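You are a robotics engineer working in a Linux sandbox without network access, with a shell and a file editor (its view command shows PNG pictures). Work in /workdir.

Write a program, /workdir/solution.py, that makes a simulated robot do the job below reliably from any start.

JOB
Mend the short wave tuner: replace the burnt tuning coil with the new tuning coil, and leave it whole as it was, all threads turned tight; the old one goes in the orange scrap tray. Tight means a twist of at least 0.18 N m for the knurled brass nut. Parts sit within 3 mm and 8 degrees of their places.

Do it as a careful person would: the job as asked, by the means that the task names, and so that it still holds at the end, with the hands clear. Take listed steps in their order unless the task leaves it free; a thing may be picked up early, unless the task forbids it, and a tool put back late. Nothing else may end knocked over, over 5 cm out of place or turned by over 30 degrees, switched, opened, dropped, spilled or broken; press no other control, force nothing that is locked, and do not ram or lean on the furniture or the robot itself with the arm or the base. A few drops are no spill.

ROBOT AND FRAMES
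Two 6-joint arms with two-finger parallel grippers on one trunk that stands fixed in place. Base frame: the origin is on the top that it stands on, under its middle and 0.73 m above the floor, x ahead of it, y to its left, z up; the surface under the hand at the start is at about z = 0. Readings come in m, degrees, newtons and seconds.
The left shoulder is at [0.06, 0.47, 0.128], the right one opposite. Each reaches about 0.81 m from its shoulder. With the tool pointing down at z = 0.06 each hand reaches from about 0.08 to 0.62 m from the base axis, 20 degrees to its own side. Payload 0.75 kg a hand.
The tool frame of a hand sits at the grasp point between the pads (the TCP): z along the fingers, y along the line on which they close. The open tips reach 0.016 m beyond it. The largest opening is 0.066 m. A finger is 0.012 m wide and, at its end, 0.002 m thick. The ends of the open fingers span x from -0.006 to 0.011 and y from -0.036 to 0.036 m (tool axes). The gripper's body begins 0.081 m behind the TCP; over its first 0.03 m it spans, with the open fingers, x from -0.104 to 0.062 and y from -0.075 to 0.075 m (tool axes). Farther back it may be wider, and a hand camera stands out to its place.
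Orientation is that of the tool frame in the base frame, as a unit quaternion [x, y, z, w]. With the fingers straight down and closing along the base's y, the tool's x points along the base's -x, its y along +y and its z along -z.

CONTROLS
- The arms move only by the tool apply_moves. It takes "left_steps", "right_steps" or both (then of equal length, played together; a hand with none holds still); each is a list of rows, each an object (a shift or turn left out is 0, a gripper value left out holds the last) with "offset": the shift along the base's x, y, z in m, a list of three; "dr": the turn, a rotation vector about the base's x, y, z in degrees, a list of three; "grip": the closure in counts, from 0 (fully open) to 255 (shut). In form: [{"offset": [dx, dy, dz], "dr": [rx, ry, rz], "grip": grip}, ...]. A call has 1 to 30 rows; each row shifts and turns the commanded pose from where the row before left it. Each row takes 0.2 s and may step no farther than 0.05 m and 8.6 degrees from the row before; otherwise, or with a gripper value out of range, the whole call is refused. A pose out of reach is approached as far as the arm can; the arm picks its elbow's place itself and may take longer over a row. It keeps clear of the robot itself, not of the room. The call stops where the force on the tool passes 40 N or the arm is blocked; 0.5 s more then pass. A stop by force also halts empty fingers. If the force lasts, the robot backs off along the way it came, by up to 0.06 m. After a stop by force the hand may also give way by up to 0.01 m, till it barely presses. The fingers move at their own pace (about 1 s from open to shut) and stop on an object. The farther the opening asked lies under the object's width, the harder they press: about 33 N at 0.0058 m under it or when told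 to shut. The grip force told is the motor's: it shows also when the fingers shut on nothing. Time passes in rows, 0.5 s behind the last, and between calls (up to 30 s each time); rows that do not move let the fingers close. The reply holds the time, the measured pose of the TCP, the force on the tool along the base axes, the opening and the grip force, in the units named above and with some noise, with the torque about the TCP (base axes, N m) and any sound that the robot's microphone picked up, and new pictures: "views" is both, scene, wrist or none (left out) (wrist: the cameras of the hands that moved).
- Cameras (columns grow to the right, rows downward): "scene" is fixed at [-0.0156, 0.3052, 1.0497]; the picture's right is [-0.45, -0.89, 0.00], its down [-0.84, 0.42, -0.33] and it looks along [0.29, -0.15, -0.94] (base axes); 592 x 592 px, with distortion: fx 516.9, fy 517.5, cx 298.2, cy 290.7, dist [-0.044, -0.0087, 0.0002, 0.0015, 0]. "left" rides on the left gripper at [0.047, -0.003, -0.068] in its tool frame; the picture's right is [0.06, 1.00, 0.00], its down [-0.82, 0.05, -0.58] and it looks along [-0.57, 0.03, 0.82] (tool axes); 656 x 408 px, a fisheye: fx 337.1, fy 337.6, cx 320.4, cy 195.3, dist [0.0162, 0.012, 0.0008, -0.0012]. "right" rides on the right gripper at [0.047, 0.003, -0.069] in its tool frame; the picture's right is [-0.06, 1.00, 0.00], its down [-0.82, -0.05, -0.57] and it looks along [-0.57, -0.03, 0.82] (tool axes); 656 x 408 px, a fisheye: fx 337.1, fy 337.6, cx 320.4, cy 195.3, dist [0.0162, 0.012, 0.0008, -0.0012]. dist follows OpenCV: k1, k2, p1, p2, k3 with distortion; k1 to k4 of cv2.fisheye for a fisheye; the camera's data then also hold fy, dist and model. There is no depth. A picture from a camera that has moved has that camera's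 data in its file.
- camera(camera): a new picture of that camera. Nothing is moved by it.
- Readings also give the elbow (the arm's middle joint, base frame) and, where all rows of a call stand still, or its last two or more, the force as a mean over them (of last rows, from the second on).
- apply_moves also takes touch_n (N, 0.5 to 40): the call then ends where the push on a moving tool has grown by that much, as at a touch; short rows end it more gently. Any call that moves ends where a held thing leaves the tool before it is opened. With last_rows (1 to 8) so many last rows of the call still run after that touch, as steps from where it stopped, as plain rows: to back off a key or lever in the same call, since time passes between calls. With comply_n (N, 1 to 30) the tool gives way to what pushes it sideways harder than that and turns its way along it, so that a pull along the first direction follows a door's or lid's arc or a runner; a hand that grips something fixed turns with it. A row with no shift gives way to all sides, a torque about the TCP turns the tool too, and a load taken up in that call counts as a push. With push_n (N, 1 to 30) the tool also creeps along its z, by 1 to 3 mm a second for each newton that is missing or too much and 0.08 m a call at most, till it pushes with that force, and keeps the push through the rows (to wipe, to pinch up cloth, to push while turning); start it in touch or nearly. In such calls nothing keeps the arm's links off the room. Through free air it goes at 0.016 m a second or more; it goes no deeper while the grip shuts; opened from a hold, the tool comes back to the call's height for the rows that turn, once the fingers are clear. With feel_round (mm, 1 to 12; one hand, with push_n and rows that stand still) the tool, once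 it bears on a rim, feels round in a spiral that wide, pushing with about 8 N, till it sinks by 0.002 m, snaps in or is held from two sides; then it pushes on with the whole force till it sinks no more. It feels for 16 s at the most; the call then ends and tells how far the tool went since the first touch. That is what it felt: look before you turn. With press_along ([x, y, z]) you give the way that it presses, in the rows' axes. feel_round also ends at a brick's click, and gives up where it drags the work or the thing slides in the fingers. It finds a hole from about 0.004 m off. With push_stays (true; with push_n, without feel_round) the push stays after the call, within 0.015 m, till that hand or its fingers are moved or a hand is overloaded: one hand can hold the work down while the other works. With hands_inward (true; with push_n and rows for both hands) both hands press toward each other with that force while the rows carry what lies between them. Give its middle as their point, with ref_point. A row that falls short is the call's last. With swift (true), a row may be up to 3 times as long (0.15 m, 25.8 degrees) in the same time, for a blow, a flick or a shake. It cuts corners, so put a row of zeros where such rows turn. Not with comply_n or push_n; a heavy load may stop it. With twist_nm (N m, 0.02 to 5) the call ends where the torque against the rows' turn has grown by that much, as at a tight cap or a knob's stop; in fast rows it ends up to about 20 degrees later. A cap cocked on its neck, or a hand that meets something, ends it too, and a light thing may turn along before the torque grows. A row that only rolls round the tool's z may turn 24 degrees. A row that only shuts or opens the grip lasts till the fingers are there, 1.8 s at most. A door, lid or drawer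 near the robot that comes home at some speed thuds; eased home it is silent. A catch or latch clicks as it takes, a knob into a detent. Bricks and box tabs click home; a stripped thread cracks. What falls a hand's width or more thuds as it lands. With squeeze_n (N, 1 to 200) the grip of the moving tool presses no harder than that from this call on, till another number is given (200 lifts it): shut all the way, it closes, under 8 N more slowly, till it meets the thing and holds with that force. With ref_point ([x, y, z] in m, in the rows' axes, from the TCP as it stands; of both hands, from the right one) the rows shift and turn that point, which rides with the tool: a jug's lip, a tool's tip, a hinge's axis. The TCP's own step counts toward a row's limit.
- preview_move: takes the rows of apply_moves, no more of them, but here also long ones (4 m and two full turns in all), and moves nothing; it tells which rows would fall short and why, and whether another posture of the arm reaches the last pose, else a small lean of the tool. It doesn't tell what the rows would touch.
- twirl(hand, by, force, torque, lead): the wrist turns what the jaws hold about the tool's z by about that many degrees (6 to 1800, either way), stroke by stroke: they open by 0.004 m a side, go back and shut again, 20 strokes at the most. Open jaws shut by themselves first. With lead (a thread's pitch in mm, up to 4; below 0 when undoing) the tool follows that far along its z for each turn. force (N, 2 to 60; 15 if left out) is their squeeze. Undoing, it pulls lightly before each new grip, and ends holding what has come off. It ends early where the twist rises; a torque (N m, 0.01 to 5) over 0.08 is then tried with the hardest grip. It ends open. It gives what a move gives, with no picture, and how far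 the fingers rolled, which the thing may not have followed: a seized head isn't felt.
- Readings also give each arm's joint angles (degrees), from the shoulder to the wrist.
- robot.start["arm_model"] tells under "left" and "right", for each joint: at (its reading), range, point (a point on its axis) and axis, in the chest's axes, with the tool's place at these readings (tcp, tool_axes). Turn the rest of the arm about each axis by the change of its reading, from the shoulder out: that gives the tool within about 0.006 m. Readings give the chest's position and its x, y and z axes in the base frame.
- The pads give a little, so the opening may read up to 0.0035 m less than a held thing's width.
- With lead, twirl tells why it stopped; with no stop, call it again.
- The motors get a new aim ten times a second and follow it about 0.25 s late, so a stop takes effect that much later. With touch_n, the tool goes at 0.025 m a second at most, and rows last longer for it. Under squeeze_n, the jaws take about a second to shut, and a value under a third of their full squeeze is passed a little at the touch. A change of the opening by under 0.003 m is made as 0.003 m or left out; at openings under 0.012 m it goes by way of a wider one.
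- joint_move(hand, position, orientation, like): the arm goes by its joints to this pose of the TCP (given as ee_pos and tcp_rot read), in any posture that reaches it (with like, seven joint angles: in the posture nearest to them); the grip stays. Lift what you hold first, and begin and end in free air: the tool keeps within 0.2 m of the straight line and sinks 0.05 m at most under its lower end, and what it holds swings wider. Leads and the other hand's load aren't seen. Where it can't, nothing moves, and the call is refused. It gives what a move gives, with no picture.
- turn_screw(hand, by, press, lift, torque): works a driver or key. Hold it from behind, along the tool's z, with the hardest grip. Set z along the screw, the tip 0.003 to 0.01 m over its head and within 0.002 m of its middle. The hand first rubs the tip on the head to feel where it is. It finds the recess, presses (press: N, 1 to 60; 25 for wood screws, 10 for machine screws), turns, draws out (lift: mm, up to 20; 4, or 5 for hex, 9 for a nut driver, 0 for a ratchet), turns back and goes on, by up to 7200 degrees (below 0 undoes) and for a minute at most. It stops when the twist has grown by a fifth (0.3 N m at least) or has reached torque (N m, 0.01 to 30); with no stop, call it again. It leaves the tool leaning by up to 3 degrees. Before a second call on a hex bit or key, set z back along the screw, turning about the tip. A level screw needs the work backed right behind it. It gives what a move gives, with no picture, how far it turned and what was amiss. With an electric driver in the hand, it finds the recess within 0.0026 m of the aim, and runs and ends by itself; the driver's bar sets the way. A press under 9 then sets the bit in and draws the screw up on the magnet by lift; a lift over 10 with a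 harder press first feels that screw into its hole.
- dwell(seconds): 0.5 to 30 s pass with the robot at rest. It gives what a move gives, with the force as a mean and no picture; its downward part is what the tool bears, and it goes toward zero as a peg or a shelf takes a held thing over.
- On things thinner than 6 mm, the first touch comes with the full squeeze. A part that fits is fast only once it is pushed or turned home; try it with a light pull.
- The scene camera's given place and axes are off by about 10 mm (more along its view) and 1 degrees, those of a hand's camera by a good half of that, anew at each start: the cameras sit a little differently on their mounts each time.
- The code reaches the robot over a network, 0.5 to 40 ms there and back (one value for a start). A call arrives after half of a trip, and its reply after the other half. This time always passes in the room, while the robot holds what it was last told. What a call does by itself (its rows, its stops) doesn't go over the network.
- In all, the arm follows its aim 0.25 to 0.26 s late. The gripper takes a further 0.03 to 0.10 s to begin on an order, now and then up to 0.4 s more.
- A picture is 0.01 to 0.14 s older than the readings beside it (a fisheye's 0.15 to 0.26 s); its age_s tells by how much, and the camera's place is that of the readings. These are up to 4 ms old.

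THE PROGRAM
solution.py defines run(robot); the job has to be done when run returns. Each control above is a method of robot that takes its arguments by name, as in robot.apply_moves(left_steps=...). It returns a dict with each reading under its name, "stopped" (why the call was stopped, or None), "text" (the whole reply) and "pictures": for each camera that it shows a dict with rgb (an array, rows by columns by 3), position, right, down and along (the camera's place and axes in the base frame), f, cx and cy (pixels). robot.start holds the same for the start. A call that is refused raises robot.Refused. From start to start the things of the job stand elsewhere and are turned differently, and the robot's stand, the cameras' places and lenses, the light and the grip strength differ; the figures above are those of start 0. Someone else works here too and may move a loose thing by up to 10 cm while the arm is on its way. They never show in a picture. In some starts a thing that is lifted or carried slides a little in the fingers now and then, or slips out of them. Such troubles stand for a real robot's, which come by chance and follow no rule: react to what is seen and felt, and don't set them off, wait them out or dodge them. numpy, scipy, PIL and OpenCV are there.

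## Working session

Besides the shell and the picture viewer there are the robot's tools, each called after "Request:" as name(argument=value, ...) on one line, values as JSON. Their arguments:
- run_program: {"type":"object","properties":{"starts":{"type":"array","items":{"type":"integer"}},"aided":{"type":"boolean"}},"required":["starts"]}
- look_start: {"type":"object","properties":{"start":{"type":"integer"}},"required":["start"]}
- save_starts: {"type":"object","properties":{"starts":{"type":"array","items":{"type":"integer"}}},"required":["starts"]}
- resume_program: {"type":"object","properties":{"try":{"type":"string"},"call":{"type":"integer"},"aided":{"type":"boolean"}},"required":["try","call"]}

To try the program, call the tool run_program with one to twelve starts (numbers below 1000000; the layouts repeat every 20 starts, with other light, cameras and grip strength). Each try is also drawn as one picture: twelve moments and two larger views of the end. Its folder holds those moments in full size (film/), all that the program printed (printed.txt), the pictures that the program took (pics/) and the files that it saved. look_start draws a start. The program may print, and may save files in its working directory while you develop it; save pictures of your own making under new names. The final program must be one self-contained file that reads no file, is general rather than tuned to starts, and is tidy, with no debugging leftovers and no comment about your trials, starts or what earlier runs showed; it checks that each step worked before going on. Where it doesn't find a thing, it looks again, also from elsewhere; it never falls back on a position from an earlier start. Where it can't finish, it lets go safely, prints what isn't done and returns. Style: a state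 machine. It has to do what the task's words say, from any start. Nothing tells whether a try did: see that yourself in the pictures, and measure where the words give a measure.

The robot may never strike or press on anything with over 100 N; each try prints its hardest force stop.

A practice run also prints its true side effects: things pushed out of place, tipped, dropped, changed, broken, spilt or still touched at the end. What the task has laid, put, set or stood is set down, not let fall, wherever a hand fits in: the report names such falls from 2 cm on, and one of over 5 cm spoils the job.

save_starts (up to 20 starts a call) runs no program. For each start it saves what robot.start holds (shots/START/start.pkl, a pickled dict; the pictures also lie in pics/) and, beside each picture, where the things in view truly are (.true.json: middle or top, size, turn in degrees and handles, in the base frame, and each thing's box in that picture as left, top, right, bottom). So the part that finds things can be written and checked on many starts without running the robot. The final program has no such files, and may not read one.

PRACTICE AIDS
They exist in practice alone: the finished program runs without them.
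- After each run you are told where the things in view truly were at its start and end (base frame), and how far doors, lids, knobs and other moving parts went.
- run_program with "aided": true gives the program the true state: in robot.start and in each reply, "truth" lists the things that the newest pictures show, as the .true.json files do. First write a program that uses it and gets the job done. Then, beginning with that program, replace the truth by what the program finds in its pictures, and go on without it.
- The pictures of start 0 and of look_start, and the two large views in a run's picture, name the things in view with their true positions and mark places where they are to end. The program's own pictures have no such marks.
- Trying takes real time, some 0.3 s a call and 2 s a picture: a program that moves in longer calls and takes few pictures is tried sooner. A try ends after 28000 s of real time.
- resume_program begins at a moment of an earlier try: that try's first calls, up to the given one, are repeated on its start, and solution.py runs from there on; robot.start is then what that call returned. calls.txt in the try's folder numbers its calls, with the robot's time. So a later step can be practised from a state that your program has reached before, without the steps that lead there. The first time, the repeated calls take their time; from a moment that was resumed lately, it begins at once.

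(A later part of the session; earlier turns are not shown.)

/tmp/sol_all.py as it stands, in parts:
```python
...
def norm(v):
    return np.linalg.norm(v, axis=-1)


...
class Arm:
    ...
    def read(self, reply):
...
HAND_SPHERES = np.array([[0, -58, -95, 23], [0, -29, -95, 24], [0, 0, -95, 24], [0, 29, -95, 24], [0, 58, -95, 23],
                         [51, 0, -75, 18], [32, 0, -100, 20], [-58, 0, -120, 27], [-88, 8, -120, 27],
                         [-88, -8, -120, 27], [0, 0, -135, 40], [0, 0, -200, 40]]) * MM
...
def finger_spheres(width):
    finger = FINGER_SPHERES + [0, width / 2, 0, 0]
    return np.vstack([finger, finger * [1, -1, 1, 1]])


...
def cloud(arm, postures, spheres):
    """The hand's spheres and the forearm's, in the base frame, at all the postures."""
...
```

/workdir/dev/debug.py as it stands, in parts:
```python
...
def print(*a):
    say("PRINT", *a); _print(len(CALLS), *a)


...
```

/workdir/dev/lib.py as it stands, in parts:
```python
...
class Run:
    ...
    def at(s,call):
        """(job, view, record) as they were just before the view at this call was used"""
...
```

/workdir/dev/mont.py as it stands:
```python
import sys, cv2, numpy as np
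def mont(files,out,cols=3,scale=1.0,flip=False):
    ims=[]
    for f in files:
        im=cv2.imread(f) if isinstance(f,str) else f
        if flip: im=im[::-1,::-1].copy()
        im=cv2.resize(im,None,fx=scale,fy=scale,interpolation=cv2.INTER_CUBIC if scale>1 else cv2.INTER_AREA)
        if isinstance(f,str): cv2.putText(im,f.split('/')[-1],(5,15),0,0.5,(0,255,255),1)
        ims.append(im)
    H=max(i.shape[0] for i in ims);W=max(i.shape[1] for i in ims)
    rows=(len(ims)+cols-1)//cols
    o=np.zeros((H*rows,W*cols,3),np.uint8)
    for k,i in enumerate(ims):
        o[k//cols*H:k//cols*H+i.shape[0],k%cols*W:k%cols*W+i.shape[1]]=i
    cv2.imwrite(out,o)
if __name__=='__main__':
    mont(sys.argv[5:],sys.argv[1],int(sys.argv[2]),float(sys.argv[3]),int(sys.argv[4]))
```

View /tmp/a.png

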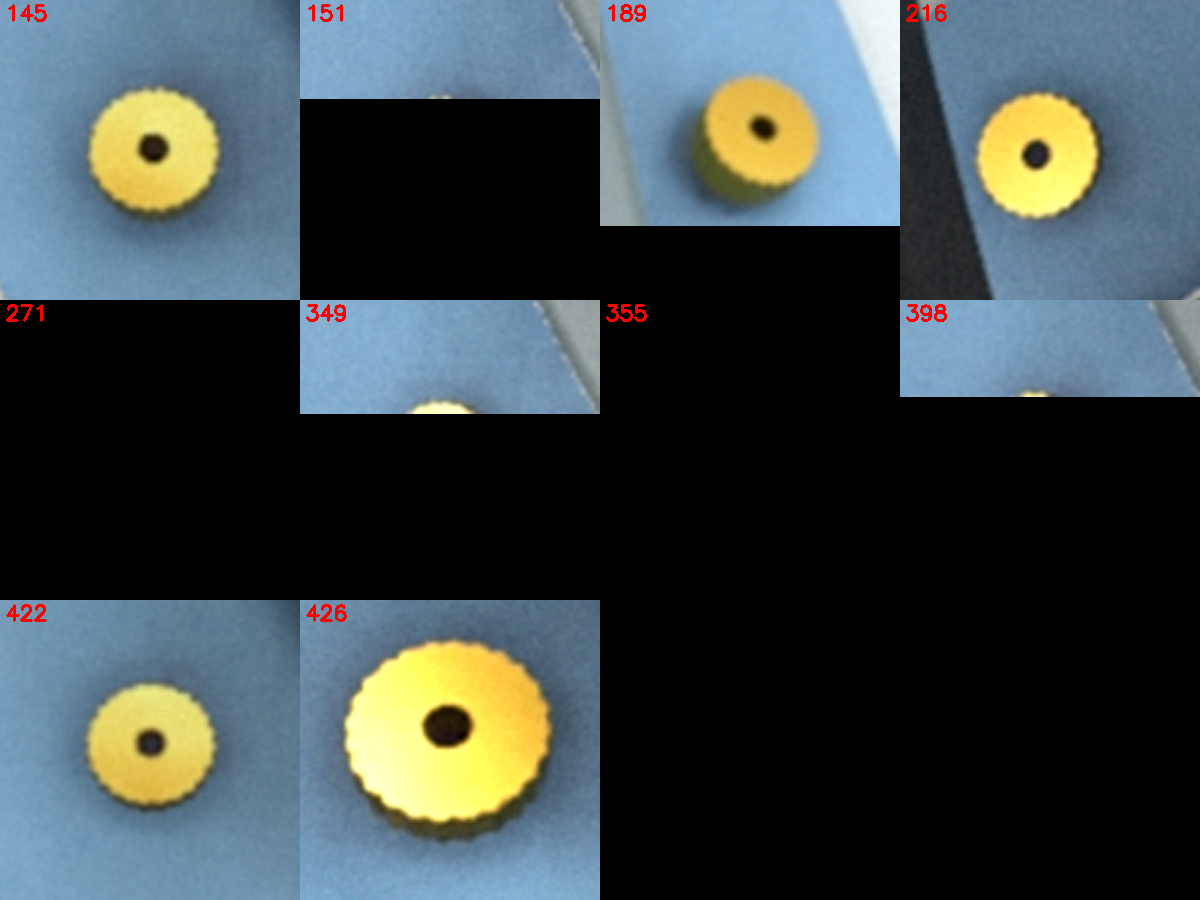

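```bash
cd /workdir/dev; ./L 022_start8 150 232 150; cat > t_a.py <<'EOF'
from lib import *
for name,lo,hi,nut in (('022_start11',145,210,[.242,-.043,.02]),('022_start8',154,208,[.24,.061,.02])):
    r=Run(name); job,view,rec=r.at(hi)
    print(name)
    for k in range(lo,hi):
        n,a,rep_=r.calls[k]
        if 'left_ee_pos' not in rep_: continue
        out=[]
        for arm in job.robot.arms:
            arm.read(rep_); c=cloud(arm,[arm.q],np.vstack([finger_spheres(arm.width),HAND_SPHERES]))
            out.append((norm(c[:,:3]-nut)-c[:,3]).min()*1e3)
        print(k+1,n,np.round(out),rep_.get('time_s'),end=' | ')
    print()
EOF
python3 t_a.py
```

```text
 150 STATE take_off_nut
 154   see scrap tray 87/0.75 [ 341.8 -180.8   -0. ]  err [-3.2 -0.8  0. ] tilt 0/0
 154   see nut 54/0.75 [236.7  59.5  23.1]  err [-2.3 -1.4 -0.4] tilt 0/0
 154 STATE take_off_can
 157   tuner True 1 109/0.81 rod moved in view [-0.3 -0.6 -0.5] err [-2.5 -2.4  0. ] tilt 0/0
 157   see can 80/0.62 [342.1  57.9 127.9] rod err [-2.9 -2.1 -0.1] tilt 0/0
 157 plan can ('left', 0, array([56.3, 30.5, 68.1, -2.5, 81.1, -2.7]))
 160   tuner True 1 72/0.69 rod moved in view [ 0.4 -0.2 -0.4] err [-1.9 -2.9  0. ] tilt 0/0
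 160   see can 78/0.64 [342.7  57.7 128.6] rod err [-2.4 -2.4  0.6] tilt 0/0
 168   settle False 7 [ 0.2  0.9 -1.2  0.4 -0.1 -0.1]
 169 gripped l w 52.6 up 1.1 tw 0.07 load [  0.4  -0.7 128.6]
 176   feel 7.0 True 7 l w 52.6 up -1.2 tw -0.01 load [  0.2  -0.5 135.8]
 179   hold True 8 58/0.59 change [ 1.8 -0.1 -0.5 -0.3  1.   0. ] err [-2.6 -2.5  1.1] tilt 1/0
 182   hold True 8 55/0.56 change [-0.1 -0.   0.1  0.1 -0.4 -0. ] err [-1.4 -2.7  1.8] tilt 0/0
 185   feel -11.0 False 2 l w 52.6 up 6.0 tw -0.03 load [120.2  60.5  84.1]
 185 lowered 2.1 l w 52.6 up 6.0 tw -0.03 load [120.2  60.5  84.1]
 186   exert [0. 0. 0.] l w 52.6 up -2.0 tw -0.05 load [119.5  61.   84.1]
 188 STATE take_off_can
 191   see can 99/0.78 [462.7 117.2  82.6]  err [-1.3 -4.1  0.6] tilt 0/0
 191 STATE unplug_burnt_coil
 194   tuner True 1 142/0.93 rod moved in view [-0.3 -0.2 -0.3] err [-2.4 -3.1  0. ] tilt 0/0
 194   see burnt coil 71/0.74 [342.2  57.3 116.5] rod err [-2.4 -3.6 -1.5] tilt 2/0
 201   settle False 3 [-1.1 -0.5 -2.2 -0.4  0.5 -0. ]
 202   feel -12.0 False 1 r w 0.0 up 7.9 tw -0.01 tool [  2.6 -51.3  73.8]
 203   exert [ -0.  -0. -21.] r w 0.0 up 29.4 tw 0.05 tool [  1.  -52.5  74. ]
 207   tuner True 1 92/0.86 rod moved in view [0.2 0.1 0.7] err [-1.9 -3.2  0. ] tilt 0/0
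 207   see burnt coil 58/0.60 [343.   58.1 117.8] rod err [-1.9 -3.2 -0.1] tilt 2/0
 211   settle True 3 [-0.5  0.1 -0.5  0.4  0.4  0.2]
 212 gripped l w 31.5 up 1.2 tw 0.02 load [  0.1   1.4 117.8]
 213   exert [-0.3  0.5  4. ] l w 31.5 up -9.6 tw -0.21 load [  0.1   1.3 117.8]
 214   exert [-0.5  0.7  6. ] l w 31.5 up -9.0 tw -0.18 load [  0.1   1.4 117.8]
 215   exert [-0.7  1.   8. ] l w 31.5 up -12.3 tw -0.28 load [  0.2   1.4 117.9]
 216   exert [-0.9  1.2 10. ] l w 31.5 up -14.1 tw -0.32 load [  0.3   1.4 118. ]
 217   exert [-1.   1.5 12. ] l w 31.5 up -12.1 tw -0.25 load [  0.7   1.5 118.2]
 218   exert [-1.2  1.7 14. ] l w 31.5 up -16.4 tw -0.35 load [  0.9   1.6 118.4]
 219 !! ['heard: pop']
 219   exert [-1.4  2.  16. ] l w 31.5 up -5.8 tw -0.10 load [  1.6   0.  131.2]
 220   exert [0. 0. 0.] l w 31.5 up 0.1 tw -0.02 load [  1.5   0.2 130. ]
 223 STATE scrap_burnt_coil
 228   tuner True 1 121/0.95 rod moved in view [-0.7 -0.8  0.1] err [-2.7 -3.8  0. ] tilt 0/0
 228   see burnt coil 83/0.86 [341.8  56.8 117.6] rod err [-2.8 -4.2 -1.4] tilt 2/0
022_start11
146 apply_moves [439. 188.] 214.6 | 147 dwell [439. 188.] 215.7 | 149 apply_moves [439. 143.] 217.3 | 150 dwell [439. 143.] 218.4 | 152 apply_moves [439. 106.] 220.4 | 153 apply_moves [439. 109.] 221.7 | 154 apply_moves [439. 108.] 222.8 | 155 apply_moves [439. 109.] 223.9 | 156 apply_moves [439. 109.] 225.1 | 157 apply_moves [439. 114.] 226.2 | 158 apply_moves [439. 193.] 228.7 | 159 dwell [439. 193.] 229.8 | 161 apply_moves [439. 241.] 234.2 | 162 dwell [439. 240.] 235.3 | 164 apply_moves [439. 207.] 237.4 | 165 apply_moves [439. 205.] 238.5 | 166 apply_moves [439. 204.] 239.6 | 167 apply_moves [439. 204.] 240.7 | 168 apply_moves [439. 204.] 241.6 | 169 apply_moves [439. 204.] 242.6 | 170 apply_moves [439.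 240.] 244.3 | 171 apply_moves [439. 255.] 248.0 | 172 dwell [439. 256.] 249.1 | 174 apply_moves [439. 188.] 251.1 | 175 dwell [439. 188.] 252.2 | 177 apply_moves [439. 120.] 258.3 | 178 apply_moves [439. 140.] 259.8 | 179 apply_moves [439. 113.] 261.5 | 180 apply_moves [439. 113.] 262.6 | 181 apply_moves [439. 114.] 263.8 | 182 apply_moves [439. 114.] 264.9 | 183 apply_moves [439. 114.] 266.0 | 184 apply_moves [439. 114.] 267.1 | 185 apply_moves [439. 113.] 269.2 | 186 apply_moves [138. 113.] 272.6 | 187 apply_moves [143. 113.] 273.5 | 188 dwell [143. 113.] 274.6 | 190 apply_moves [105. 113.] 276.6 | 191 apply_moves [103. 113.] 277.7 | 192 apply_moves [ 99. 113.] 278.9 | 193 apply_moves [100. 113.] 280.0 | 194 apply_moves [102. 113.] 281.1 | 195 apply_moves [108. 113.] 282.2 | 196 apply_moves [108. 113.] 283.1 | 197 apply_moves [108. 113.] 284.1 | 198 apply_moves [109. 113.] 285.0 | 199 apply_moves [109. 113.] 285.9 | 200 apply_moves [116. 113.] 286.8 | 201 apply_moves [116. 113.] 287.7 | 202 apply_moves [110. 113.] 288.8 | 203 apply_moves [150. 113.] 290.6 | 204 apply_moves [151. 140.] 293.7 | 205 apply_moves [449. 140.] 297.0 | 206 apply_moves [449. 198.] 302.2 | 207 apply_moves [449. 187.] 303.7 | 208 dwell [449. 187.] 304.8 | 210 apply_moves [449. 237.] 308.0 | 
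022_start8
155 apply_moves [202. 452.] 223.5 | 156 dwell [202. 452.] 224.6 | 158 apply_moves [145. 452.] 226.4 | 159 dwell [145. 452.] 227.5 | 161 apply_moves [110. 452.] 229.5 | 162 apply_moves [107. 452.] 230.6 | 163 apply_moves [105. 452.] 231.7 | 164 apply_moves [105. 452.] 232.8 | 165 apply_moves [107. 452.] 233.9 | 166 apply_moves [105. 452.] 235.1 | 167 apply_moves [106. 452.] 236.2 | 168 apply_moves [107. 452.] 237.3 | 169 apply_moves [111. 452.] 238.8 | 170 apply_moves [111. 452.] 239.9 | 171 apply_moves [111. 452.] 241.1 | 172 apply_moves [112. 452.] 242.2 | 173 apply_moves [112. 452.] 243.3 | 174 apply_moves [112. 452.] 244.4 | 175 apply_moves [115. 452.] 245.6 | 176 apply_moves [116. 452.] 246.7 | 177 apply_moves [194. 452.] 249.0 | 178 dwell [194. 452.] 250.1 | 180 apply_moves [228. 452.] 253.2 | 181 dwell [228. 452.] 254.3 | 183 apply_moves [208. 452.] 256.4 | 184 apply_moves [207. 452.] 257.6 | 185 apply_moves [207. 452.] 258.7 | 186 apply_moves [206. 452.] 259.6 | 187 apply_moves [204. 452.] 260.5 | 188 apply_moves [222. 452.] 262.2 | 189 apply_moves [251. 452.] 264.0 | 190 dwell [251. 452.] 265.1 | 192 apply_moves [200. 452.] 266.9 | 193 dwell [200. 452.] 268.0 | 195 apply_moves [343. 452.] 271.6 | 196 apply_moves [343. 132.] 275.5 | 197 apply_moves [343. 151.] 277.0 | 198 apply_moves [343. 123.] 279.0 | 199 apply_moves [343. 122.] 280.1 | 200 apply_moves [343. 122.] 281.2 | 201 apply_moves [343. 122.] 282.3 | 202 apply_moves [343. 122.] 283.4 | 203 apply_moves [343. 120.] 285.6 | 204 apply_moves [131. 120.] 288.7 | 205 apply_moves [135. 120.] 289.8 | 206 dwell [136. 120.] 290.9 | 208 apply_moves [102. 120.] 293.0 | 
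```

View /workdir/runs/022_start11/film.png

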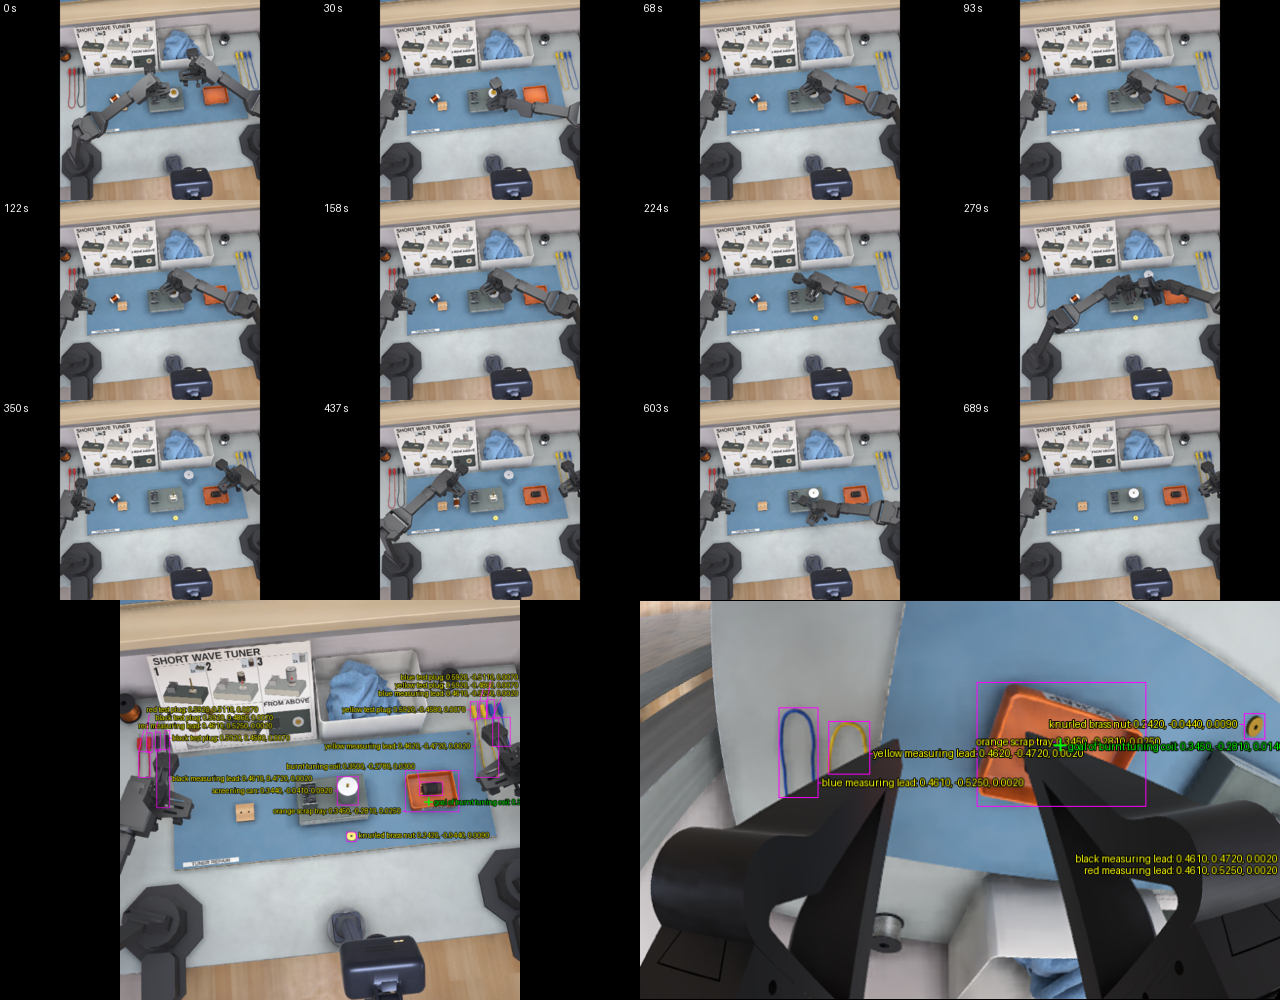

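```bash
cd /workdir/dev; cat p4_things.py p5_survey.py
```

```text
# ---------------------------------------------------------------- the things

# The tuner's frame has its origin under the rod, at the height of the base frame.
BOARD_TOP, TRAY_FLOOR, DECK, ROD_TOP = 0.010, 0.014, 0.056, 0.141
ROD_RADIUS = 2.9 * MM
CAPACITOR = np.array([[-0.025, 0.08, DECK], [0.035, 0.12, 0.094]])


def is_board(colour):
    return blueness(colour) > 0.1


def is_case(colour):
    return (np.abs(blueness(colour) - 0.03) < 0.045) & (np.abs(brightness(colour) - 0.45) < 0.22)


def is_brass(colour):
    return (blueness(colour) < -0.08) & (greenness(colour) > 0.022)


def is_orange(colour):
    return (blueness(colour) < -0.22) & (greenness(colour) < -0.01)


def is_wood(colour):
    return (np.abs(blueness(colour) + 0.17) < 0.1) & (np.abs(greenness(colour) - 0.005) < 0.022)


def is_pale(colour):
    return (np.abs(blueness(colour)) < 0.075) & (brightness(colour) > 0.5)


def is_burnt(colour):
    return (brightness(colour) < 0.33 + 0.2 * (blueness(colour) < -0.03)) & (np.abs(blueness(colour) + 0.06) < 0.11)


def is_metal(colour):
    return (np.abs(blueness(colour) - 0.02) < 0.09) & (brightness(colour) > 0.33)


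def ends(colour):
    """The test for an edge at which a colour ends."""
    return lambda inside, outside: colour(inside) & ~colour(outside)


def meets(colour, other):
    return lambda inside, outside: colour(inside) & other(outside)


def pale_edge(inside, outside):
    return is_pale(inside) & (norm(inside - outside) > 0.16)


def hole_edge(inside, outside):
    return is_pale(inside) & ((brightness(outside) < 0.7 * brightness(inside)) | is_brass(outside))


def finger_edge(inside, outside):
    return (brightness(inside) < 0.33) & (brightness(outside) > brightness(inside) + 0.12)


def fingers(width):
    def outline(eye):
        edges = []
        for side in (1, -1):
            corners = finger_outline(width, side)
            for a, b in zip(corners, corners[1:]):
                edges.append(segment(a + 0.07 * (b - a), b - 0.07 * (b - a), a + b - 2 * corners.mean(0),
                                     finger_edge, 1.5 * MM))
        return edges
    return outline


def thread_edge(inside, outside):
    return is_brass(inside) & (norm(inside - outside) > 0.07)


def hole(eye, radius=3.66 * MM, test=hole_edge):
    """The rim of the bore in a part's top face."""
    rim = ring(radius, 0.0, test, 20)
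    return [rim._replace(outward=-rim.outward)] if eye[2] > 0.25 * norm(eye) else []


class Block:
    """A box that stands on the board."""

    def __init__(self, name, colour, low, high, rounding, test):
        self.name, self.colour, self.rounding, self.test = name, colour, rounding, test
        self.low, self.high = np.array(low), np.array(high)
        self.size = min(self.high[:2] - self.low[:2]) / 2
        self.doubt = spread([self.size / 5, self.size / 5, 3 * MM], [1 * DEG, 1 * DEG, 8 * DEG])

    def outline(self, eye):
        return box_outline(eye, self.low, self.high, self.rounding, self.test)

    def solid(self, pose):
        return Box(pose, self.low, self.high)

    def rests(self, view, pixel, ground):
        """The poses in which the thing would show at `pixel`."""
        middle = view.at_height(pixel, self.high[2]) - Z * self.high[2]
        centred = Pose((self.low + self.high) * [-0.5, -0.5, 0])
        return [upright(middle, yaw) @ centred for yaw in np.arange(-90, 270, 12) * DEG]


class Part:
    """A round part; its frame lies in the middle of its top face, with z out of that face.

    The rod enters its bore at the depth `mouth`.  Laid on the rod, its top comes
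    to the height `loose`, and pressed or screwed down to the height `home`.
    """

    pins, squeeze = 0.0, 200
    doubt = spread([4 * MM, 4 * MM, 2.5 * MM], [1.5 * DEG, 1.5 * DEG, 8 * DEG])

    def __init__(self):
        self.size = self.radius
        self.length = self.height + self.pins

    def solid(self, pose):
        return Cylinder(pose, self.radius, -self.length, 0)

    def surface(self, pose):
        """Points all over the part."""
        depths = np.linspace(0, self.length, 2 + int(self.length / 0.02))
        return pose @ np.vstack([ring(r, -depth, None, count).points for depth in depths
                                 for r, count in ((self.radius, 16), (self.radius / 2, 4))])

    def grasp(self, tilt, beyond):
        """The tool's pose in the part's frame, with the grip point `beyond` the tool's centre."""
        return pointing(-Z * self.grip_depth, 0.0, tilt) @ Pose(-Z * beyond)

    def standing(self, place):
        return Pose(place + Z * self.length)

    def lying(self, place, way):
        """The part on its side over `place`, with its top towards the heading `way`."""
        return Pose(place + Z * self.radius + level(way) * self.length / 2, turn(Z * way) @ turn(Y * np.pi / 2))

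    def rests(self, view, pixel, ground):
        """The poses in which the part would show at `pixel`."""
        top, side = (view.at_height(pixel, ground + rise) - Z * rise for rise in (self.length, self.radius))
        return [self.standing(top)] + [self.lying(side, way) for way in np.arange(0, 360, 15) * DEG]


class Nut(Part):
    name, colour = "nut", staticmethod(is_brass)
    radius, height, grip_depth, beyonds = 12.6 * MM, 13 * MM, 5 * MM, (12 * MM,)
    mouth, home, loose = 13 * MM, ROD_TOP, ROD_TOP + 5.5 * MM

    def outline(self, eye):
        return cylinder_outline(eye, self.radius, -9.8 * MM, 0, ends(is_brass)) + hole(eye, 3.2 * MM, thread_edge)


class Can(Part):
    name, colour = "can", staticmethod(is_pale)
    radius, height, grip_depth, beyonds = 26.05 * MM, 72 * MM, 20 * MM, (7 * MM,)
    mouth, home, loose, squeeze = 2 * MM, 0.128, 0.128, 14

    def outline(self, eye):
        edges = cylinder_outline(eye, self.radius, -self.height, 0, meets(is_metal, is_board), 5 * MM)
        if eye[2] > 0.15 * norm(eye):
            edges[0] = ring(self.radius, 0, pale_edge, 64)
        return edges + hole(eye)


class Coil(Part):
    radius, height, grip_depth, beyonds = 16 * MM, 52 * MM, 19 * MM, (7 * MM, 11 * MM, 14 * MM)
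    mouth, home, loose, pins = 52 * MM, 0.118, 0.126, 8 * MM


class NewCoil(Coil):
    name, colour = "new coil", staticmethod(is_orange)

    def outline(self, eye):
        first, last, joint = -12 * MM, -44 * MM, meets(is_pale, is_orange)
        return (cylinder_outline(eye, self.radius, -self.height, 0, pale_edge)[:2] + hole(eye)
                + flanks(eye, self.radius, first, 0, pale_edge) + flanks(eye, self.radius, -self.height, last, pale_edge)
                + flanks(eye, self.radius + 0.3 * MM, last, first, ends(is_orange))
                + [seam(eye, self.radius, first, -Z, joint), seam(eye, self.radius, last, Z, joint)])


class BurntCoil(Coil):
    name, colour = "burnt coil", staticmethod(is_burnt)

    def outline(self, eye):
        return cylinder_outline(eye, self.radius, -self.height, 0, ends(is_burnt))


NUT, CAN, NEW, BURNT = Nut(), Can(), NewCoil(), BurntCoil()
TUNER = Block("tuner", is_case, (-0.06, -0.055, 0.016), (0.06, 0.135, DECK), 4 * MM, meets(is_case, is_board))
TRAY = Block("scrap tray", is_orange, (-0.05, -0.065, BOARD_TOP), (0.05, 0.065, 0.04), 4 * MM, ends(is_orange))
STAND = Block("coil stand", is_wood, (-0.025, -0.025, BOARD_TOP), (0.025, 0.025, 0.02), 0.5 * MM, ends(is_wood))


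def rod_outline(eye, low):
    """The rod from its chamfered tip down to the height `low`."""
    high = ROD_TOP - 1.8 * MM
    return (flanks(eye, ROD_RADIUS, low, high, ends(is_brass), max(0.8 * MM, (high - low) / 20))
            + [half_ring(eye, 1.9 * MM, ROD_TOP, ends(is_brass), False, 20)])


def stripe_heading(view, pose):
    """The heading of the red stripe on a coil's top face, which lies over its pins; or None."""
    angles, radii = np.arange(0, 360) * DEG, np.linspace(6, 13, 8) * MM
    flat = radii[:, None] * np.stack([np.cos(angles), np.sin(angles), 0 * angles], 1)[:, None]
    pixels = view.project(upright(pose.p) @ flat)
    colours = view.colours(pixels)
    redness = np.where(view.shows(pixels) & ~is_brass(colours), -greenness(colours) - blueness(colours) / 3, np.nan)
    redness = np.nan_to_num(redness - np.nanmedian(redness)).mean(1)
    profile = gaussian_filter1d(redness[:180] + redness[180:], 3, mode="wrap")
    weights = np.maximum(profile - profile.max() / 2, 0)
    return np.angle(weights @ np.exp(2j * angles[:180])) / 2 if profile.max() > 0.04 else None


def patches(view, thing, count=5):
    """Pixels in the middle of patches that have about the thing's colour and size."""
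    mask = thing.colour(cv2.blur(view.image, (3, 3))).astype(np.uint8)
    mask = cv2.morphologyEx(mask, cv2.MORPH_CLOSE, np.ones((5, 5), np.uint8)) * (view.hidden == 0)
    depth = cv2.distanceTransform(np.pad(mask, 1), cv2.DIST_L2, 5)[1:-1, 1:-1]
    peaks = (depth > 2.5) & (depth == cv2.dilate(depth, np.ones((15, 15), np.uint8)))
    pixels = np.argwhere(peaks)[:, ::-1].astype(float)
    places = view.at_height(pixels, 0.03)
    sizes = depth[peaks] * norm(places - view.pose.p) / view.focal[0] / thing.size
    chosen = []
    for k in np.argsort(np.abs(sizes - 0.9)):
        apart = all(norm(places[k] - places[other]) > 1.3 * thing.size for other in chosen)
        if apart and 0.25 < sizes[k] < 2.2 and norm(places[k] - view.pose.p) < 0.6:
            chosen.append(k)
    return pixels[chosen[:count]]


def search(view, thing, outline, guesses, doubt):
    """The best fit of a thing at or near one of the guessed poses, which may be far off."""
    step = max(2.5 * MM, thing.size / 6)
    return best_fit(view, outline, guesses, grid(X * step, Y * step, int(thing.size / step)), step, doubt)


# ---------------------------------------------------------------- calibration

PICTURE_NOISE = spread(0.2 * MM, 0.06 * DEG)


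class Survey:
    """A Kalman filter for where the tuner stands and how far the arms' readings are off."""

    def __init__(self, robot):
        self.robot = robot
        self.tuner, self.knows_tuner = Pose(), False
        self.covariance = np.diag(np.r_[ERROR_SIZES, ERROR_SIZES, 0, 0, 0] ** 2)
        self.last_posture = {arm: arm.q for arm in robot.arms}

    def own(self, arm):
        first = len(ERROR_SIZES) * self.robot.arms.index(arm)
        return np.arange(first, first + len(ERROR_SIZES))

    def loosen(self, shift=3 * MM, angle=2 * DEG):
        """Allows for the tuner having been moved."""
        self.covariance[-3:, -3:] += np.diag([shift, shift, angle]) ** 2

    def slopes(self, view, point, of_fingers=False):
        """How the unknowns move a sighted pose away from where it is expected."""
        rows = np.zeros((6, len(self.covariance)))
        rows[:, self.own(view.arm)] = view.arm.sensitivity(view.q, point)
        if of_fingers:
            rows[:, self.own(view.arm)[:-6]] = 0
        else:
            rows[[0, 1, 5], [-3, -2, -1]] = -1
        return rows

    def note(self, view, found, of_fingers=False):
        """Takes in one sighting, unless it is far from all that is known."""
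        to_camera = lever(found.pose.p - view.pose.p)
        noise = np.linalg.inv(found.information / 3 + np.eye(6)) + to_camera @ PICTURE_NOISE @ to_camera.T
        relative, taken = view.pose.inv() @ found.pose, np.zeros(len(self.covariance))
        for attempt in range(3):
            seen = view.pose @ relative
            rows = self.slopes(view, seen.p, of_fingers)
            miss = (view.tool if of_fingers else self.tuner).change_from(seen) + rows @ taken
            weight = np.linalg.inv(rows @ self.covariance @ rows.T + noise)
            if attempt == 0 and miss @ weight @ miss > 60:
                return False
            gain = self.covariance @ rows.T @ weight
            step, taken = gain @ miss - taken, gain @ miss
            for arm in self.robot.arms:
                arm.errors = arm.errors + step[self.own(arm)]
            self.tuner = self.tuner.moved(np.r_[step[-3:-1], 0, 0, 0, step[-1]])
            view.place()
        self.covariance -= gain @ rows @ self.covariance
        self.covariance = (self.covariance + self.covariance.T) / 2
        return True

    def see_fingers(self, view):
        found = fit(view, fingers(view.width), view.tool, spread(5 * MM, 0.5 * DEG), 32, hiding=False)
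        return found.share > 0.4 and self.note(view, found, of_fingers=True)

    def doubt(self, view, point):
        """Covariance of the tuner's pose, at `point`, as this view's camera would see it."""
        rows = self.slopes(view, point)
        rows[:, -3:] = lever(point - self.tuner.p) @ rows[:, -3:]
        return rows @ self.covariance @ rows.T

    def drift(self, view):
        """Allows for the readings' errors changing a little with the posture."""
        drifting = self.own(view.arm)[:9]
        travel = min(norm(view.q - self.last_posture[view.arm]), 2.0)
        self.covariance[drifting, drifting] += travel * (0.03 * ERROR_SIZES[:9]) ** 2
        self.last_posture[view.arm] = view.q

    def see_tuner(self, view, outline):
        """Fits the tuner's outline near its known place and takes in the result."""
        doubt = 4 * self.doubt(view, self.tuner.p) + spread(1 * MM, 0.4 * DEG)
        found = fit(view, outline, self.tuner, doubt, view.reach(self.tuner.p + Z * DECK, doubt))
        return found.found >= 25 and found.share > 0.45 and self.note(view, found)

    def find_tuner(self, view, outline):
        """Searches the whole view for the tuner and takes it to stand where it shows."""
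        guesses = [guess for pixel in patches(view, TUNER, 3) for guess in TUNER.rests(view, pixel, 0.0)]
        if self.knows_tuner:
            guesses = [guess for guess in guesses if guess.R[:, 0] @ self.tuner.R[:, 0] > 0.3]
        if not guesses:
            return False
        found = search(view, TUNER, outline, guesses, 4 * self.doubt(view, guesses[0].p) + TUNER.doubt)
        if found.found < 70 or found.share < 0.5:
            return False
        self.tuner, self.knows_tuner = upright(found.pose.p * [1, 1, 0], heading(found.pose.R[:, 0])), True
        self.loosen(0.05, 20 * DEG)
        return self.note(view, found)
```

```bash
cd /workdir/dev; cat p3_vision.py
```

```text
# ---------------------------------------------------------------- pictures

BOARD_COLOUR = np.array([0.49, 0.645, 0.765], np.float32)
SWELLING = 0.4  # pixels
# A finger's outline from its far edge over the tip to its near edge; y counts from the pad.
FINGER = np.array([[-18.5, 4.74, -30], [-1.28, -0.14, 16.43], [8.83, 0.14, 17.11], [15.65, 18.3, -20]]) * MM

# Points on a thing's outline, the outline's direction, the way out of the thing, and a
# test of the colours inside and outside.
Edges = namedtuple("Edges", "points along outward test")
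Fit = namedtuple("Fit", "pose information found share")
NO_FIT = Fit(None, None, 0, 0.0)


def camera_pose(picture):
    axes = np.transpose([picture["right"], picture["down"], picture["along"]])
    return Pose(picture["position"], Rotation.from_matrix(axes).as_matrix())


def blueness(colour):
    return (colour[..., 2] - colour[..., 0]) / (colour.sum(-1) + 0.05)


def greenness(colour):
    return (colour[..., 1] - (colour[..., 0] + colour[..., 2]) / 2) / (colour.sum(-1) + 0.05)


def brightness(colour):
    return colour.mean(-1)


def finger_outline(width, side):
    return (FINGER + Y * width / 2) * [1, side, 1]


class View:
    """A hand camera's picture, balanced by the board's blue, and the camera's pose."""

    def __init__(self, picture, arm, gain=None):
        self.arm, self.q, self.width = arm, arm.q, arm.width
        self.focal = np.array([picture["f"], picture["fy"]])
        self.centre = np.array([picture["cx"], picture["cy"]])
        self.lens = np.r_[np.array(picture["dist"])[3::-1], 1]
        image = picture["rgb"].astype(np.float32) / 255
        self.size = np.array(image.shape[1::-1])
        self.gain = self.balance(image, gain)
        self.image = image * self.gain
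        self.covered = np.zeros(image.shape[:2], np.uint8)
        self.place()

    @staticmethod
    def balance(image, before):
        colours = cv2.blur(image, (5, 5))[::3, ::3].reshape(-1, 3)
        blue = blueness(colours)
        least = max(0.05, 0.6 * np.percentile(blue, 95))
        board = colours[(blue > least) & (brightness(colours) > 0.25)]
        if before is not None and len(board) < 0.06 * len(colours):
            return before
        return BOARD_COLOUR / np.median(board, 0) if len(board) else np.ones(3, np.float32)

    def place(self):
        """Takes the camera's pose, and what the fingers hide, from the arm's calibration."""
        self.tool = self.arm.true_chain(self.q)[0]
        self.pose = self.tool @ self.arm.mount
        self.hidden = self.covered.copy()
        for side in (1, -1):
            far, tip, near, back = self.tool @ finger_outline(self.width, side)
            shares = np.linspace(0, 1, 12)[:, None]
            rim = self.project(np.vstack([tip + (far - tip) * 1.8 * shares[::-1], near + (back - near) * 1.75 * shares]))
            outer = 2 * self.size[0] * np.sign(rim[-1, 0] - rim[12, 0])
            rim = np.vstack([rim, rim[-1] + [outer, 0], rim[-1] + [outer, 2000], rim[0] + [0, 2000]])
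            cv2.fillPoly(self.hidden, [rim.round().astype(np.int32)], 1)
        self.hidden = cv2.dilate(self.hidden, np.ones((7, 7), np.uint8))

    def cover(self, points):
        """Counts what lies behind the hull of these points as hidden."""
        cv2.fillConvexPoly(self.covered, cv2.convexHull(self.project(points).round().astype(np.int32)), 1)
        self.place()

    def uncover(self):
        self.covered[:] = 0
        self.place()

    def project(self, points):
        local = (points - self.pose.p) @ self.pose.R
        off_axis = norm(local[..., :2]) + 1e-12
        angle = np.arctan2(off_axis, local[..., 2])
        radius = angle * np.polyval(self.lens, np.minimum(angle, 1.6) ** 2)
        return local[..., :2] * (radius / off_axis)[..., None] * self.focal + self.centre

    def rays(self, pixels):
        flat = (pixels - self.centre) / self.focal
        radius = angle = norm(flat) + 1e-12
        for _ in range(6):
            angle = radius / np.polyval(self.lens, angle ** 2)
        local = np.concatenate([flat * (np.sin(angle) / radius)[..., None], np.cos(angle)[..., None]], -1)
        return local @ self.pose.R.T

    def at_height(self, pixels, z):
        rays = self.rays(pixels)
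        return self.pose.p + rays * ((z - self.pose.p[2]) / np.minimum(rays[..., 2], -0.02))[..., None]

    def reach(self, point, doubt):
        """How many pixels a search has to cover for a thing at `point` with this covariance."""
        return max(7.0, 1.5 * np.sqrt(np.trace(doubt[:3, :3])) * self.focal[0] / norm(point - self.pose.p))

    def shows(self, pixels, hiding=True):
        inside = ((pixels > 3) & (pixels < self.size - 4)).all(-1)
        if hiding:
            index = np.clip(pixels, 0, self.size - 1).astype(int)
            inside &= self.hidden[index[..., 1], index[..., 0]] == 0
        return inside

    def colours(self, pixels):
        flat = np.asarray(pixels, np.float32).reshape(len(pixels), -1, 2)
        sampled = cv2.remap(self.image, flat, None, cv2.INTER_LINEAR, borderMode=cv2.BORDER_REPLICATE)
        return sampled.reshape(pixels.shape[:-1] + (3,))

    def crossings(self, pixels, normals, reach, test):
        """Offsets along the normals at which edges pass `test`; infinite where there is none."""
        offsets = np.arange(-reach - 3, reach + 3.01, 0.5)
        lines = pixels[:, None] + offsets[:, None] * normals[:, None]
        aside = 1.2 * (normals[:, ::-1] * [1, -1])[:, None]
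        colours = (self.colours(lines - aside) + self.colours(lines) + self.colours(lines + aside)) / 3
        slope = norm(gaussian_filter1d(colours, 1.5, axis=1, order=1))
        before, after = np.roll(slope, 1, 1), np.roll(slope, -1, 1)
        peaks = (slope >= before) & (slope > after) & (slope > 0.008) & (np.abs(offsets) <= reach)
        peaks &= slope > 0.6 * cv2.dilate(slope, np.ones((1, 11), np.uint8))
        peaks &= test(np.roll(colours, 5, 1), np.roll(colours, -5, 1))
        finer = 0.25 * (before - after) / np.minimum(before - 2 * slope + after, -1e-9)
        return np.where(peaks, offsets + finer, np.inf)


def measure(view, outline, pose, reach, hiding):
    """For each outline point in sight: how a move or a swelling shifts it, and the edges near it."""
    rows, offsets = [np.zeros((0, 7))], [np.zeros((0, int(4 * reach) + 13))]
    for edges in outline(pose.inv() @ view.pose.p):
        points = pose @ edges.points
        pixels = view.project(points)
        seen = view.shows(pixels, hiding)
        if not seen.any():
            continue
        points, pixels = points[seen], pixels[seen]
        slopes = np.stack([view.project(points + 1e-5 * e) - pixels for e in np.eye(3)], -1) / 1e-5
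        along, outward = (np.einsum("nij,nj->ni", slopes, v[seen] @ pose.R.T) for v in (edges.along, edges.outward))
        normals = unit(along[:, ::-1] * [1, -1])
        normals *= np.sign((normals * outward).sum(1))[:, None]
        pull = np.einsum("ni,nij->nj", normals, slopes)
        rows.append(np.c_[pull, cross(points - pose.p, pull), np.ones(len(pull))])
        offsets.append(view.crossings(pixels, normals, reach, edges.test))
    return np.vstack(rows), np.vstack(offsets)


def fit(view, outline, guess, doubt, reach, hiding=True):
    """The pose near `guess` (covariance `doubt`) at which an outline lies on the picture's edges.

    Blur and glare make things look a little larger or smaller; that swelling is fitted too.
    """
    pose, swelling, prior = guess, 0.0, block_diag(np.linalg.inv(doubt), SWELLING ** -2)
    for reach in [r for r in (48, 32, 20, 12, 7, 4) if r <= reach] + [3, 3]:
        rows, offsets = measure(view, outline, pose, reach, hiding)
        change, noise = np.r_[np.zeros(6), swelling], max(0.6, reach / 6)
        for scale in np.geomspace(reach * 0.7, max(0.8, reach / 5), 6):
            misses = offsets - (rows @ change)[:, None]
            misses = np.clip(misses[np.arange(len(rows)), np.abs(misses).argmin(1)], -1e3, 1e3)
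            weights = 1 / (1 + (misses / scale) ** 2) ** 2 / noise ** 2
            information = rows.T @ (rows * weights[:, None])
            change += np.linalg.solve(information + prior,
                                      rows.T @ (weights * misses) - prior @ (np.r_[pose.change_from(guess), 0] + change))
        pose, swelling = pose.moved(change[:6]), change[6]
    found = int((np.abs(misses) < 1.2).sum())
    lost = np.outer(information[6, :6], information[6, :6]) / (information + prior)[6, 6]
    return Fit(pose, information[:6, :6] - lost, found, found / max(len(rows), 1))


def match(view, outline, pose, shifts, depth):
    """Scores each shift of a thing from `pose` by the colours `depth` inside and outside its outline."""
    score = np.zeros(len(shifts))
    for edges in outline(pose.inv() @ view.pose.p):
        if len(edges.points):
            points, along, outward = pose @ edges.points[::2], edges.along[::2] @ pose.R.T, edges.outward[::2] @ pose.R.T
            across = unit(cross(along, points - view.pose.p))
            across *= depth * np.sign((across * outward).sum(1))[:, None]
            inside, outside = (view.project(points + side * across + shifts[:, None]) for side in (-1, 1))
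            passed = edges.test(view.colours(inside), view.colours(outside))
            score += ((view.shows(inside) & view.shows(outside)) * (passed - 0.25)).sum(1)
    return score


def merit(found):
    return found.found * found.share


def best_fit(view, outline, guesses, shifts, depth, doubt, keep=4):
    """The best fit from the `keep` most promising of the guesses, each tried at all shifts."""
    scores = [match(view, outline, guess, shifts, depth) for guess in guesses]
    ranked = sorted(zip(scores, guesses), key=lambda pair: -pair[0].max())[:keep]
    starts = [guess + shifts[score.argmax()] for score, guess in ranked]
    fits = [fit(view, outline, start, doubt, view.reach(start.p, spread(depth, 0))) for start in starts]
    return max(fits, key=merit)


def grid(u, v, count):
    steps = np.arange(-count, count + 1)
    return (steps[:, None, None] * u + steps[:, None] * v).reshape(-1, 3)


def segment(a, b, outward, test, step=4 * MM):
    count = max(2, int(norm(b - a) / step))
    points = a + (np.arange(count)[:, None] + 0.5) / count * (b - a)
    return Edges(points, np.tile(unit(b - a), (count, 1)), np.tile(outward, (count, 1)), test)


def ring(radius, z, test, count=48):
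    angles = np.arange(count) * 2 * np.pi / count
    outward = np.stack([np.cos(angles), np.sin(angles), 0 * angles], 1)
    return Edges(radius * outward + Z * z, cross(Z, outward), outward, test)


def only(edges, keep):
    return Edges(edges.points[keep], edges.along[keep], edges.outward[keep], edges.test)


def half_ring(eye, radius, z, test, near, count=48):
    """The half of a cylinder's rim that faces the eye, or the other half."""
    edges = ring(radius, z, test, count)
    facing = (unit(eye[:2] - edges.points[:, :2]) * edges.outward[:, :2]).sum(1)
    return only(edges, facing > 0.12 if near else facing < -0.12)


def flanks(eye, radius, low, high, test, step=2 * MM):
    """The two straight sides of a cylinder round the z axis."""
    if norm(eye[:2]) < 1.05 * radius:
        return []
    aside = np.arccos(radius / norm(eye[:2]))
    outwards = [level(heading(eye) + side * aside) for side in (1, -1)]
    return [segment(radius * o + Z * low, radius * o + Z * high, o, test, step) for o in outwards]


def seam(eye, radius, z, outward, test):
    """The visible half of a circle on a cylinder's side."""
    edges = half_ring(eye, radius, z, test, True)
    return edges._replace(outward=np.tile(outward, (len(edges.points), 1)))


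def cylinder_outline(eye, radius, low, high, test, step=2 * MM):
    """The silhouette of a cylinder round the z axis: its top end, its bottom end and its sides."""
    rims = [half_ring(eye, radius, z, test, False) if (eye[2] - z) * way > 0 else seam(eye, radius, z, way * Z, test)
            for z, way in ((high, 1), (low, -1))]
    return rims + flanks(eye, radius, low, high, test, step)


def box_outline(eye, low, high, rounding, test):
    """The silhouette of a box with rounded edges."""
    low, high, edges = low + rounding, high - rounding, []
    for k, s, t in product(range(3), (-1, 1), (-1, 1)):
        i, j = (k + 1) % 3, (k + 2) % 3
        a = low.copy()
        a[i], a[j] = (high if s > 0 else low)[i], (high if t > 0 else low)[j]
        sight = eye - a
        if (sight[i] * s > rounding) != (sight[j] * t > rounding):
            along = np.eye(3)[k]
            outward = unit(cross(along, sight))
            outward *= np.sign(outward[i] * s + outward[j] * t)
            a += rounding * outward
            edges.append(segment(a, a + along * (high - low), outward, test))
    return edges


def behind_cylinder(eye, points, radius, low, high):
    """Which points a cylinder round the z axis hides from the eye."""
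    sight = points - eye
    shares = np.sort((np.array([low, high]) - eye[2]) / np.where(sight[:, 2:] == 0, 1e-9, sight[:, 2:]), 1)
    first, last = np.maximum(shares[:, 0], 0), np.minimum(shares[:, 1], 1)
    closest = np.clip(-(sight[:, :2] @ eye[:2]) / ((sight[:, :2] ** 2).sum(1) + 1e-12), first, last)
    return (first < last) & (norm(eye[:2] + closest[:, None] * sight[:, :2]) < radius)
```

```bash
cd /workdir/dev; ./L 022_start1 368 470 150 | grep -v "roll\|exert" | head -60; echo; ./L 022_start1 470 600 150 | grep -v "roll\|exert\|settle" | head -50
```

```text
 369   see scrap tray 88/0.76 [ 347.6 -181.4   -0. ]  err [ 2.6 -1.4 -0. ] tilt 0/0
 369   see nut 58/0.81 [240.   63.5  23.1]  err [ 2.1  0.5 -0.4] tilt 0/0
 369 plan nut ('left', 0, array([65.6, 25.4, 93.3,  1. , 62.7, 24. ]))
 373   see nut 54/0.74 [240.2  63.9  23.2]  err [ 2.2  0.8 -0.3] tilt 1/0
 376   settle True 2 [0.7 0.1 0.8 0.1 0.1 0.2]
 377 gripped l w 23.5 up 1.2 tw -0.03 load [-106.     3.6   23.2]
 382   feel 7.0 True 5 l w 23.5 up -1.6 tw -0.02 load [-105.1    2.6   31. ]
 383 !! ['stopped in row 6 (left hand): the held thing left the tool; the commanded pose is now the measured one']
 383 PRINT Trouble in putting the nut on the rod: the left hand did not get where it had to go
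 383 STATE recover
 386   reset aim [-0.1 -0.4 -0.6 -0.4  0.1  0.1]
 389   see scrap tray 88/0.76 [ 346.8 -181.4   -0. ]  err [ 1.8 -1.4  0. ] tilt 0/0
 389   see nut 72/1.00 [214.5  86.9  23.3]  err [ 1.5 -0.3 -0.2] tilt 2/180
 389 STATE lay_on_nut
 392   see nut 62/0.86 [215.8  85.9  23.3]  err [ 2.9 -1.3 -0.2] tilt 2/180
 392 plan nut ('left', 0, array([ 66.9,  19.8, 102.7,   2.1,  57.6,  -5.2]))
 396   see nut 48/0.67 [216.2  86.3  23.8]  err [ 3.  -0.3  0.3] tilt 4/180
 398   settle True 1 [ 0.2 -0.1  0.8  0.4  0.1 -0.1]
 399 gripped l w 25.2 up 4.3 tw -0.03 load [-130.9   27.3   23.8]
 405   feel 7.0 True 6 l w 25.2 up -1.0 tw -0.02 load [-130.    25.6   33.2]
 408   hold True 8 39/0.68 change [ 1.   0.1  3.5 -0.   5.1  0. ] err [ 2.3  1.4 -2.4] tilt 8/180
 411   hold True 3 40/0.71 change [ 0.3  0.1 -0.5 -0.1  0.   0. ] err [ 2.4 -0.3 -1.3] tilt 0/172
 411   tuner True 1 68/0.86 rod moved in view [ 0.5 -0.3 -0.7] err [ 3.1 -0.4  0. ] tilt 0/0
 415   hold True 3 38/0.70 change [ 0.6 -0.1 -1.9  0.2  2.8 -0. ] err [1.9 1.7 1.3] tilt 3/172
 422   settle False 6 [-0.9 -1.4  0.3 -0.6  0.4  0.2]
 424   feel -7.2 False 2 l w 24.8 up 4.9 tw 0.00 load [  1.5   0.6 156.2]
 429   settle True 4 [ 0.1 -0.2  0.2 -0.3  0.1 -0. ]
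 434   feel -7.3 False 5 l w 23.6 up 6.2 tw -0.01 load [  2.9  -0.5 154.8]
 441   settle False 6 [ 0.4 -0.8  1.2 -0.3 -0.  -0.1]
 445   feel -6.3 False 4 l w 23.6 up 4.9 tw 0.02 load [  0.    1.7 154.2]
 448   hold True 8 27/0.53 change [-0.6  0.2 -1.1  0.5 15.  -0.2] err [1.5 2.5 2. ] tilt 15/177
 453   settle True 4 [ 0.1 -0.1 -0.3  0.2  0.5 -0.3]
 456   feel -7.8 False 3 l w 23.6 up 6.5 tw -0.01 load [ -0.8   1.1 156.6]
 461   settle True 4 [-0.1 -0.3 -0.3 -0.1  0.3  0. ]
 462   feel -7.8 False 1 l w 23.6 up 5.3 tw 0.00 load [ -0.9  -0.3 157.2]
 469   settle False 6 [ 0.5  0.4 -0.7  0.5  0.3 -0. ]
 470   feel -8.2 False 1 l w 23.6 up 6.1 tw 0.02 load [ -1.2  -1.6 157.2]

 470   feel -8.2 False 1 l w 23.6 up 6.1 tw 0.02 load [ -1.2  -1.6 157.2]
 473   hold True 8 29/0.57 change [ 0.  -0.1 -0.5  0.1 -0.7 -0. ] err [1.8 3.1 2. ] tilt 1/167
 482   feel -8.7 False 4 l w 23.6 up 7.3 tw -0.02 load [  1.9  -2.7 158. ]
 489   feel -8.7 False 1 l w 23.6 up 5.1 tw 0.00 load [  3.6  -0.7 157.9]
 494   feel -8.4 False 1 l w 23.6 up 6.8 tw 0.04 load [  2.4   1.7 157.4]
 497   hold True 8 29/0.57 change [-0.1 -0.   0.1  0.2  0.2 -0.1] err [1.5 3.2 1.3] tilt 0/168
 504   feel -7.9 False 3 l w 23.6 up 8.4 tw -0.03 load [  0.6   3.4 156.6]
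 513   feel -7.9 False 2 l w 23.6 up 6.6 tw -0.04 load [ -0.8   1.9 156.6]
 522   feel -7.3 False 2 l w 23.6 up 4.8 tw -0.01 load [ -3.    2.1 156.4]
 525   hold True 8 28/0.54 change [-0.1 -0.   0.1  0.3 -0.  -0.1] err [1.2 2.6 1.8] tilt 1/168
 533   feel -7.8 False 2 l w 23.6 up 4.6 tw -0.02 load [ -3.    0.4 156.8]
 541   feel -8.1 False 1 l w 23.6 up 4.9 tw -0.02 load [ -1.9  -1.6 157.1]
 544   feel -8.5 False 1 l w 23.6 up 9.4 tw -0.04 load [ -1.   -3.  157.5]
 547   hold True 8 28/0.54 change [-0.  -0.   0.   0.2  0.1 -0.1] err [1.1 2.5 2.1] tilt 0/168
 555   feel -8.6 False 1 l w 23.6 up 10.2 tw 0.01 load [  0.6  -2.9 157.6]
 559   feel -8.5 False 1 l w 23.6 up 10.6 tw 0.08 load [  2.   -1.8 157.5]
 559 PRINT Trouble in putting the nut on the rod: the nut does not go over the rod
 559 STATE recover
 566   feel 7.0 True 7 l w 23.5 up -1.3 tw -0.04 load [  1.6   2.8 167.5]
 569   hold True 8 28/0.54 change [ 0.2 -0.1 -0.3  0.1  0.9 -0.1] err [1.5 2.8 2.3] tilt 2/169
 573   hold True 8 29/0.57 change [ 0.6 -0.1 -1.   0.   0.1 -0. ] err [1.7 4.3 2.1] tilt 1/168
 573   see burnt coil 29/0.30 None  
 573   see scrap tray 53/0.60 [ 350.1 -187.1   -0. ]  err [ 5.1 -6.1 -0. ] tilt 0/0
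 575   feel -10.2 False 1 l w 23.5 up 11.3 tw -0.02 load [-105.5    1.    26.9]
 575 lowered 3.9 l w 23.5 up 11.3 tw -0.02 load [-105.5    1.    26.9]
 578 STATE lay_on_nut
 582   see scrap tray 86/0.74 [ 348.5 -183.1   -0. ]  err [ 3.5 -2.1 -0. ] tilt 0/0
 582   see nut 60/0.83 [243.1  55.1  23.5]  err [ 2.   1.4 -0. ] tilt 2/180
 582 plan nut ('left', 0, array([65.5, 28.4, 88.4,  1.4, 67.2, 23.7]))
 586   see nut 47/0.65 [245.5  53.7  24.1]  err [4.1 0.1 0.6] tilt 5/180
 595 gripped l w 25.1 up 2.6 tw -0.00 load [-101.2   -4.5   24. ]
 600   feel 7.0 True 5 l w 25.0 up -0.3 tw -0.08 load [-99.1  -4.3  32.4]
```

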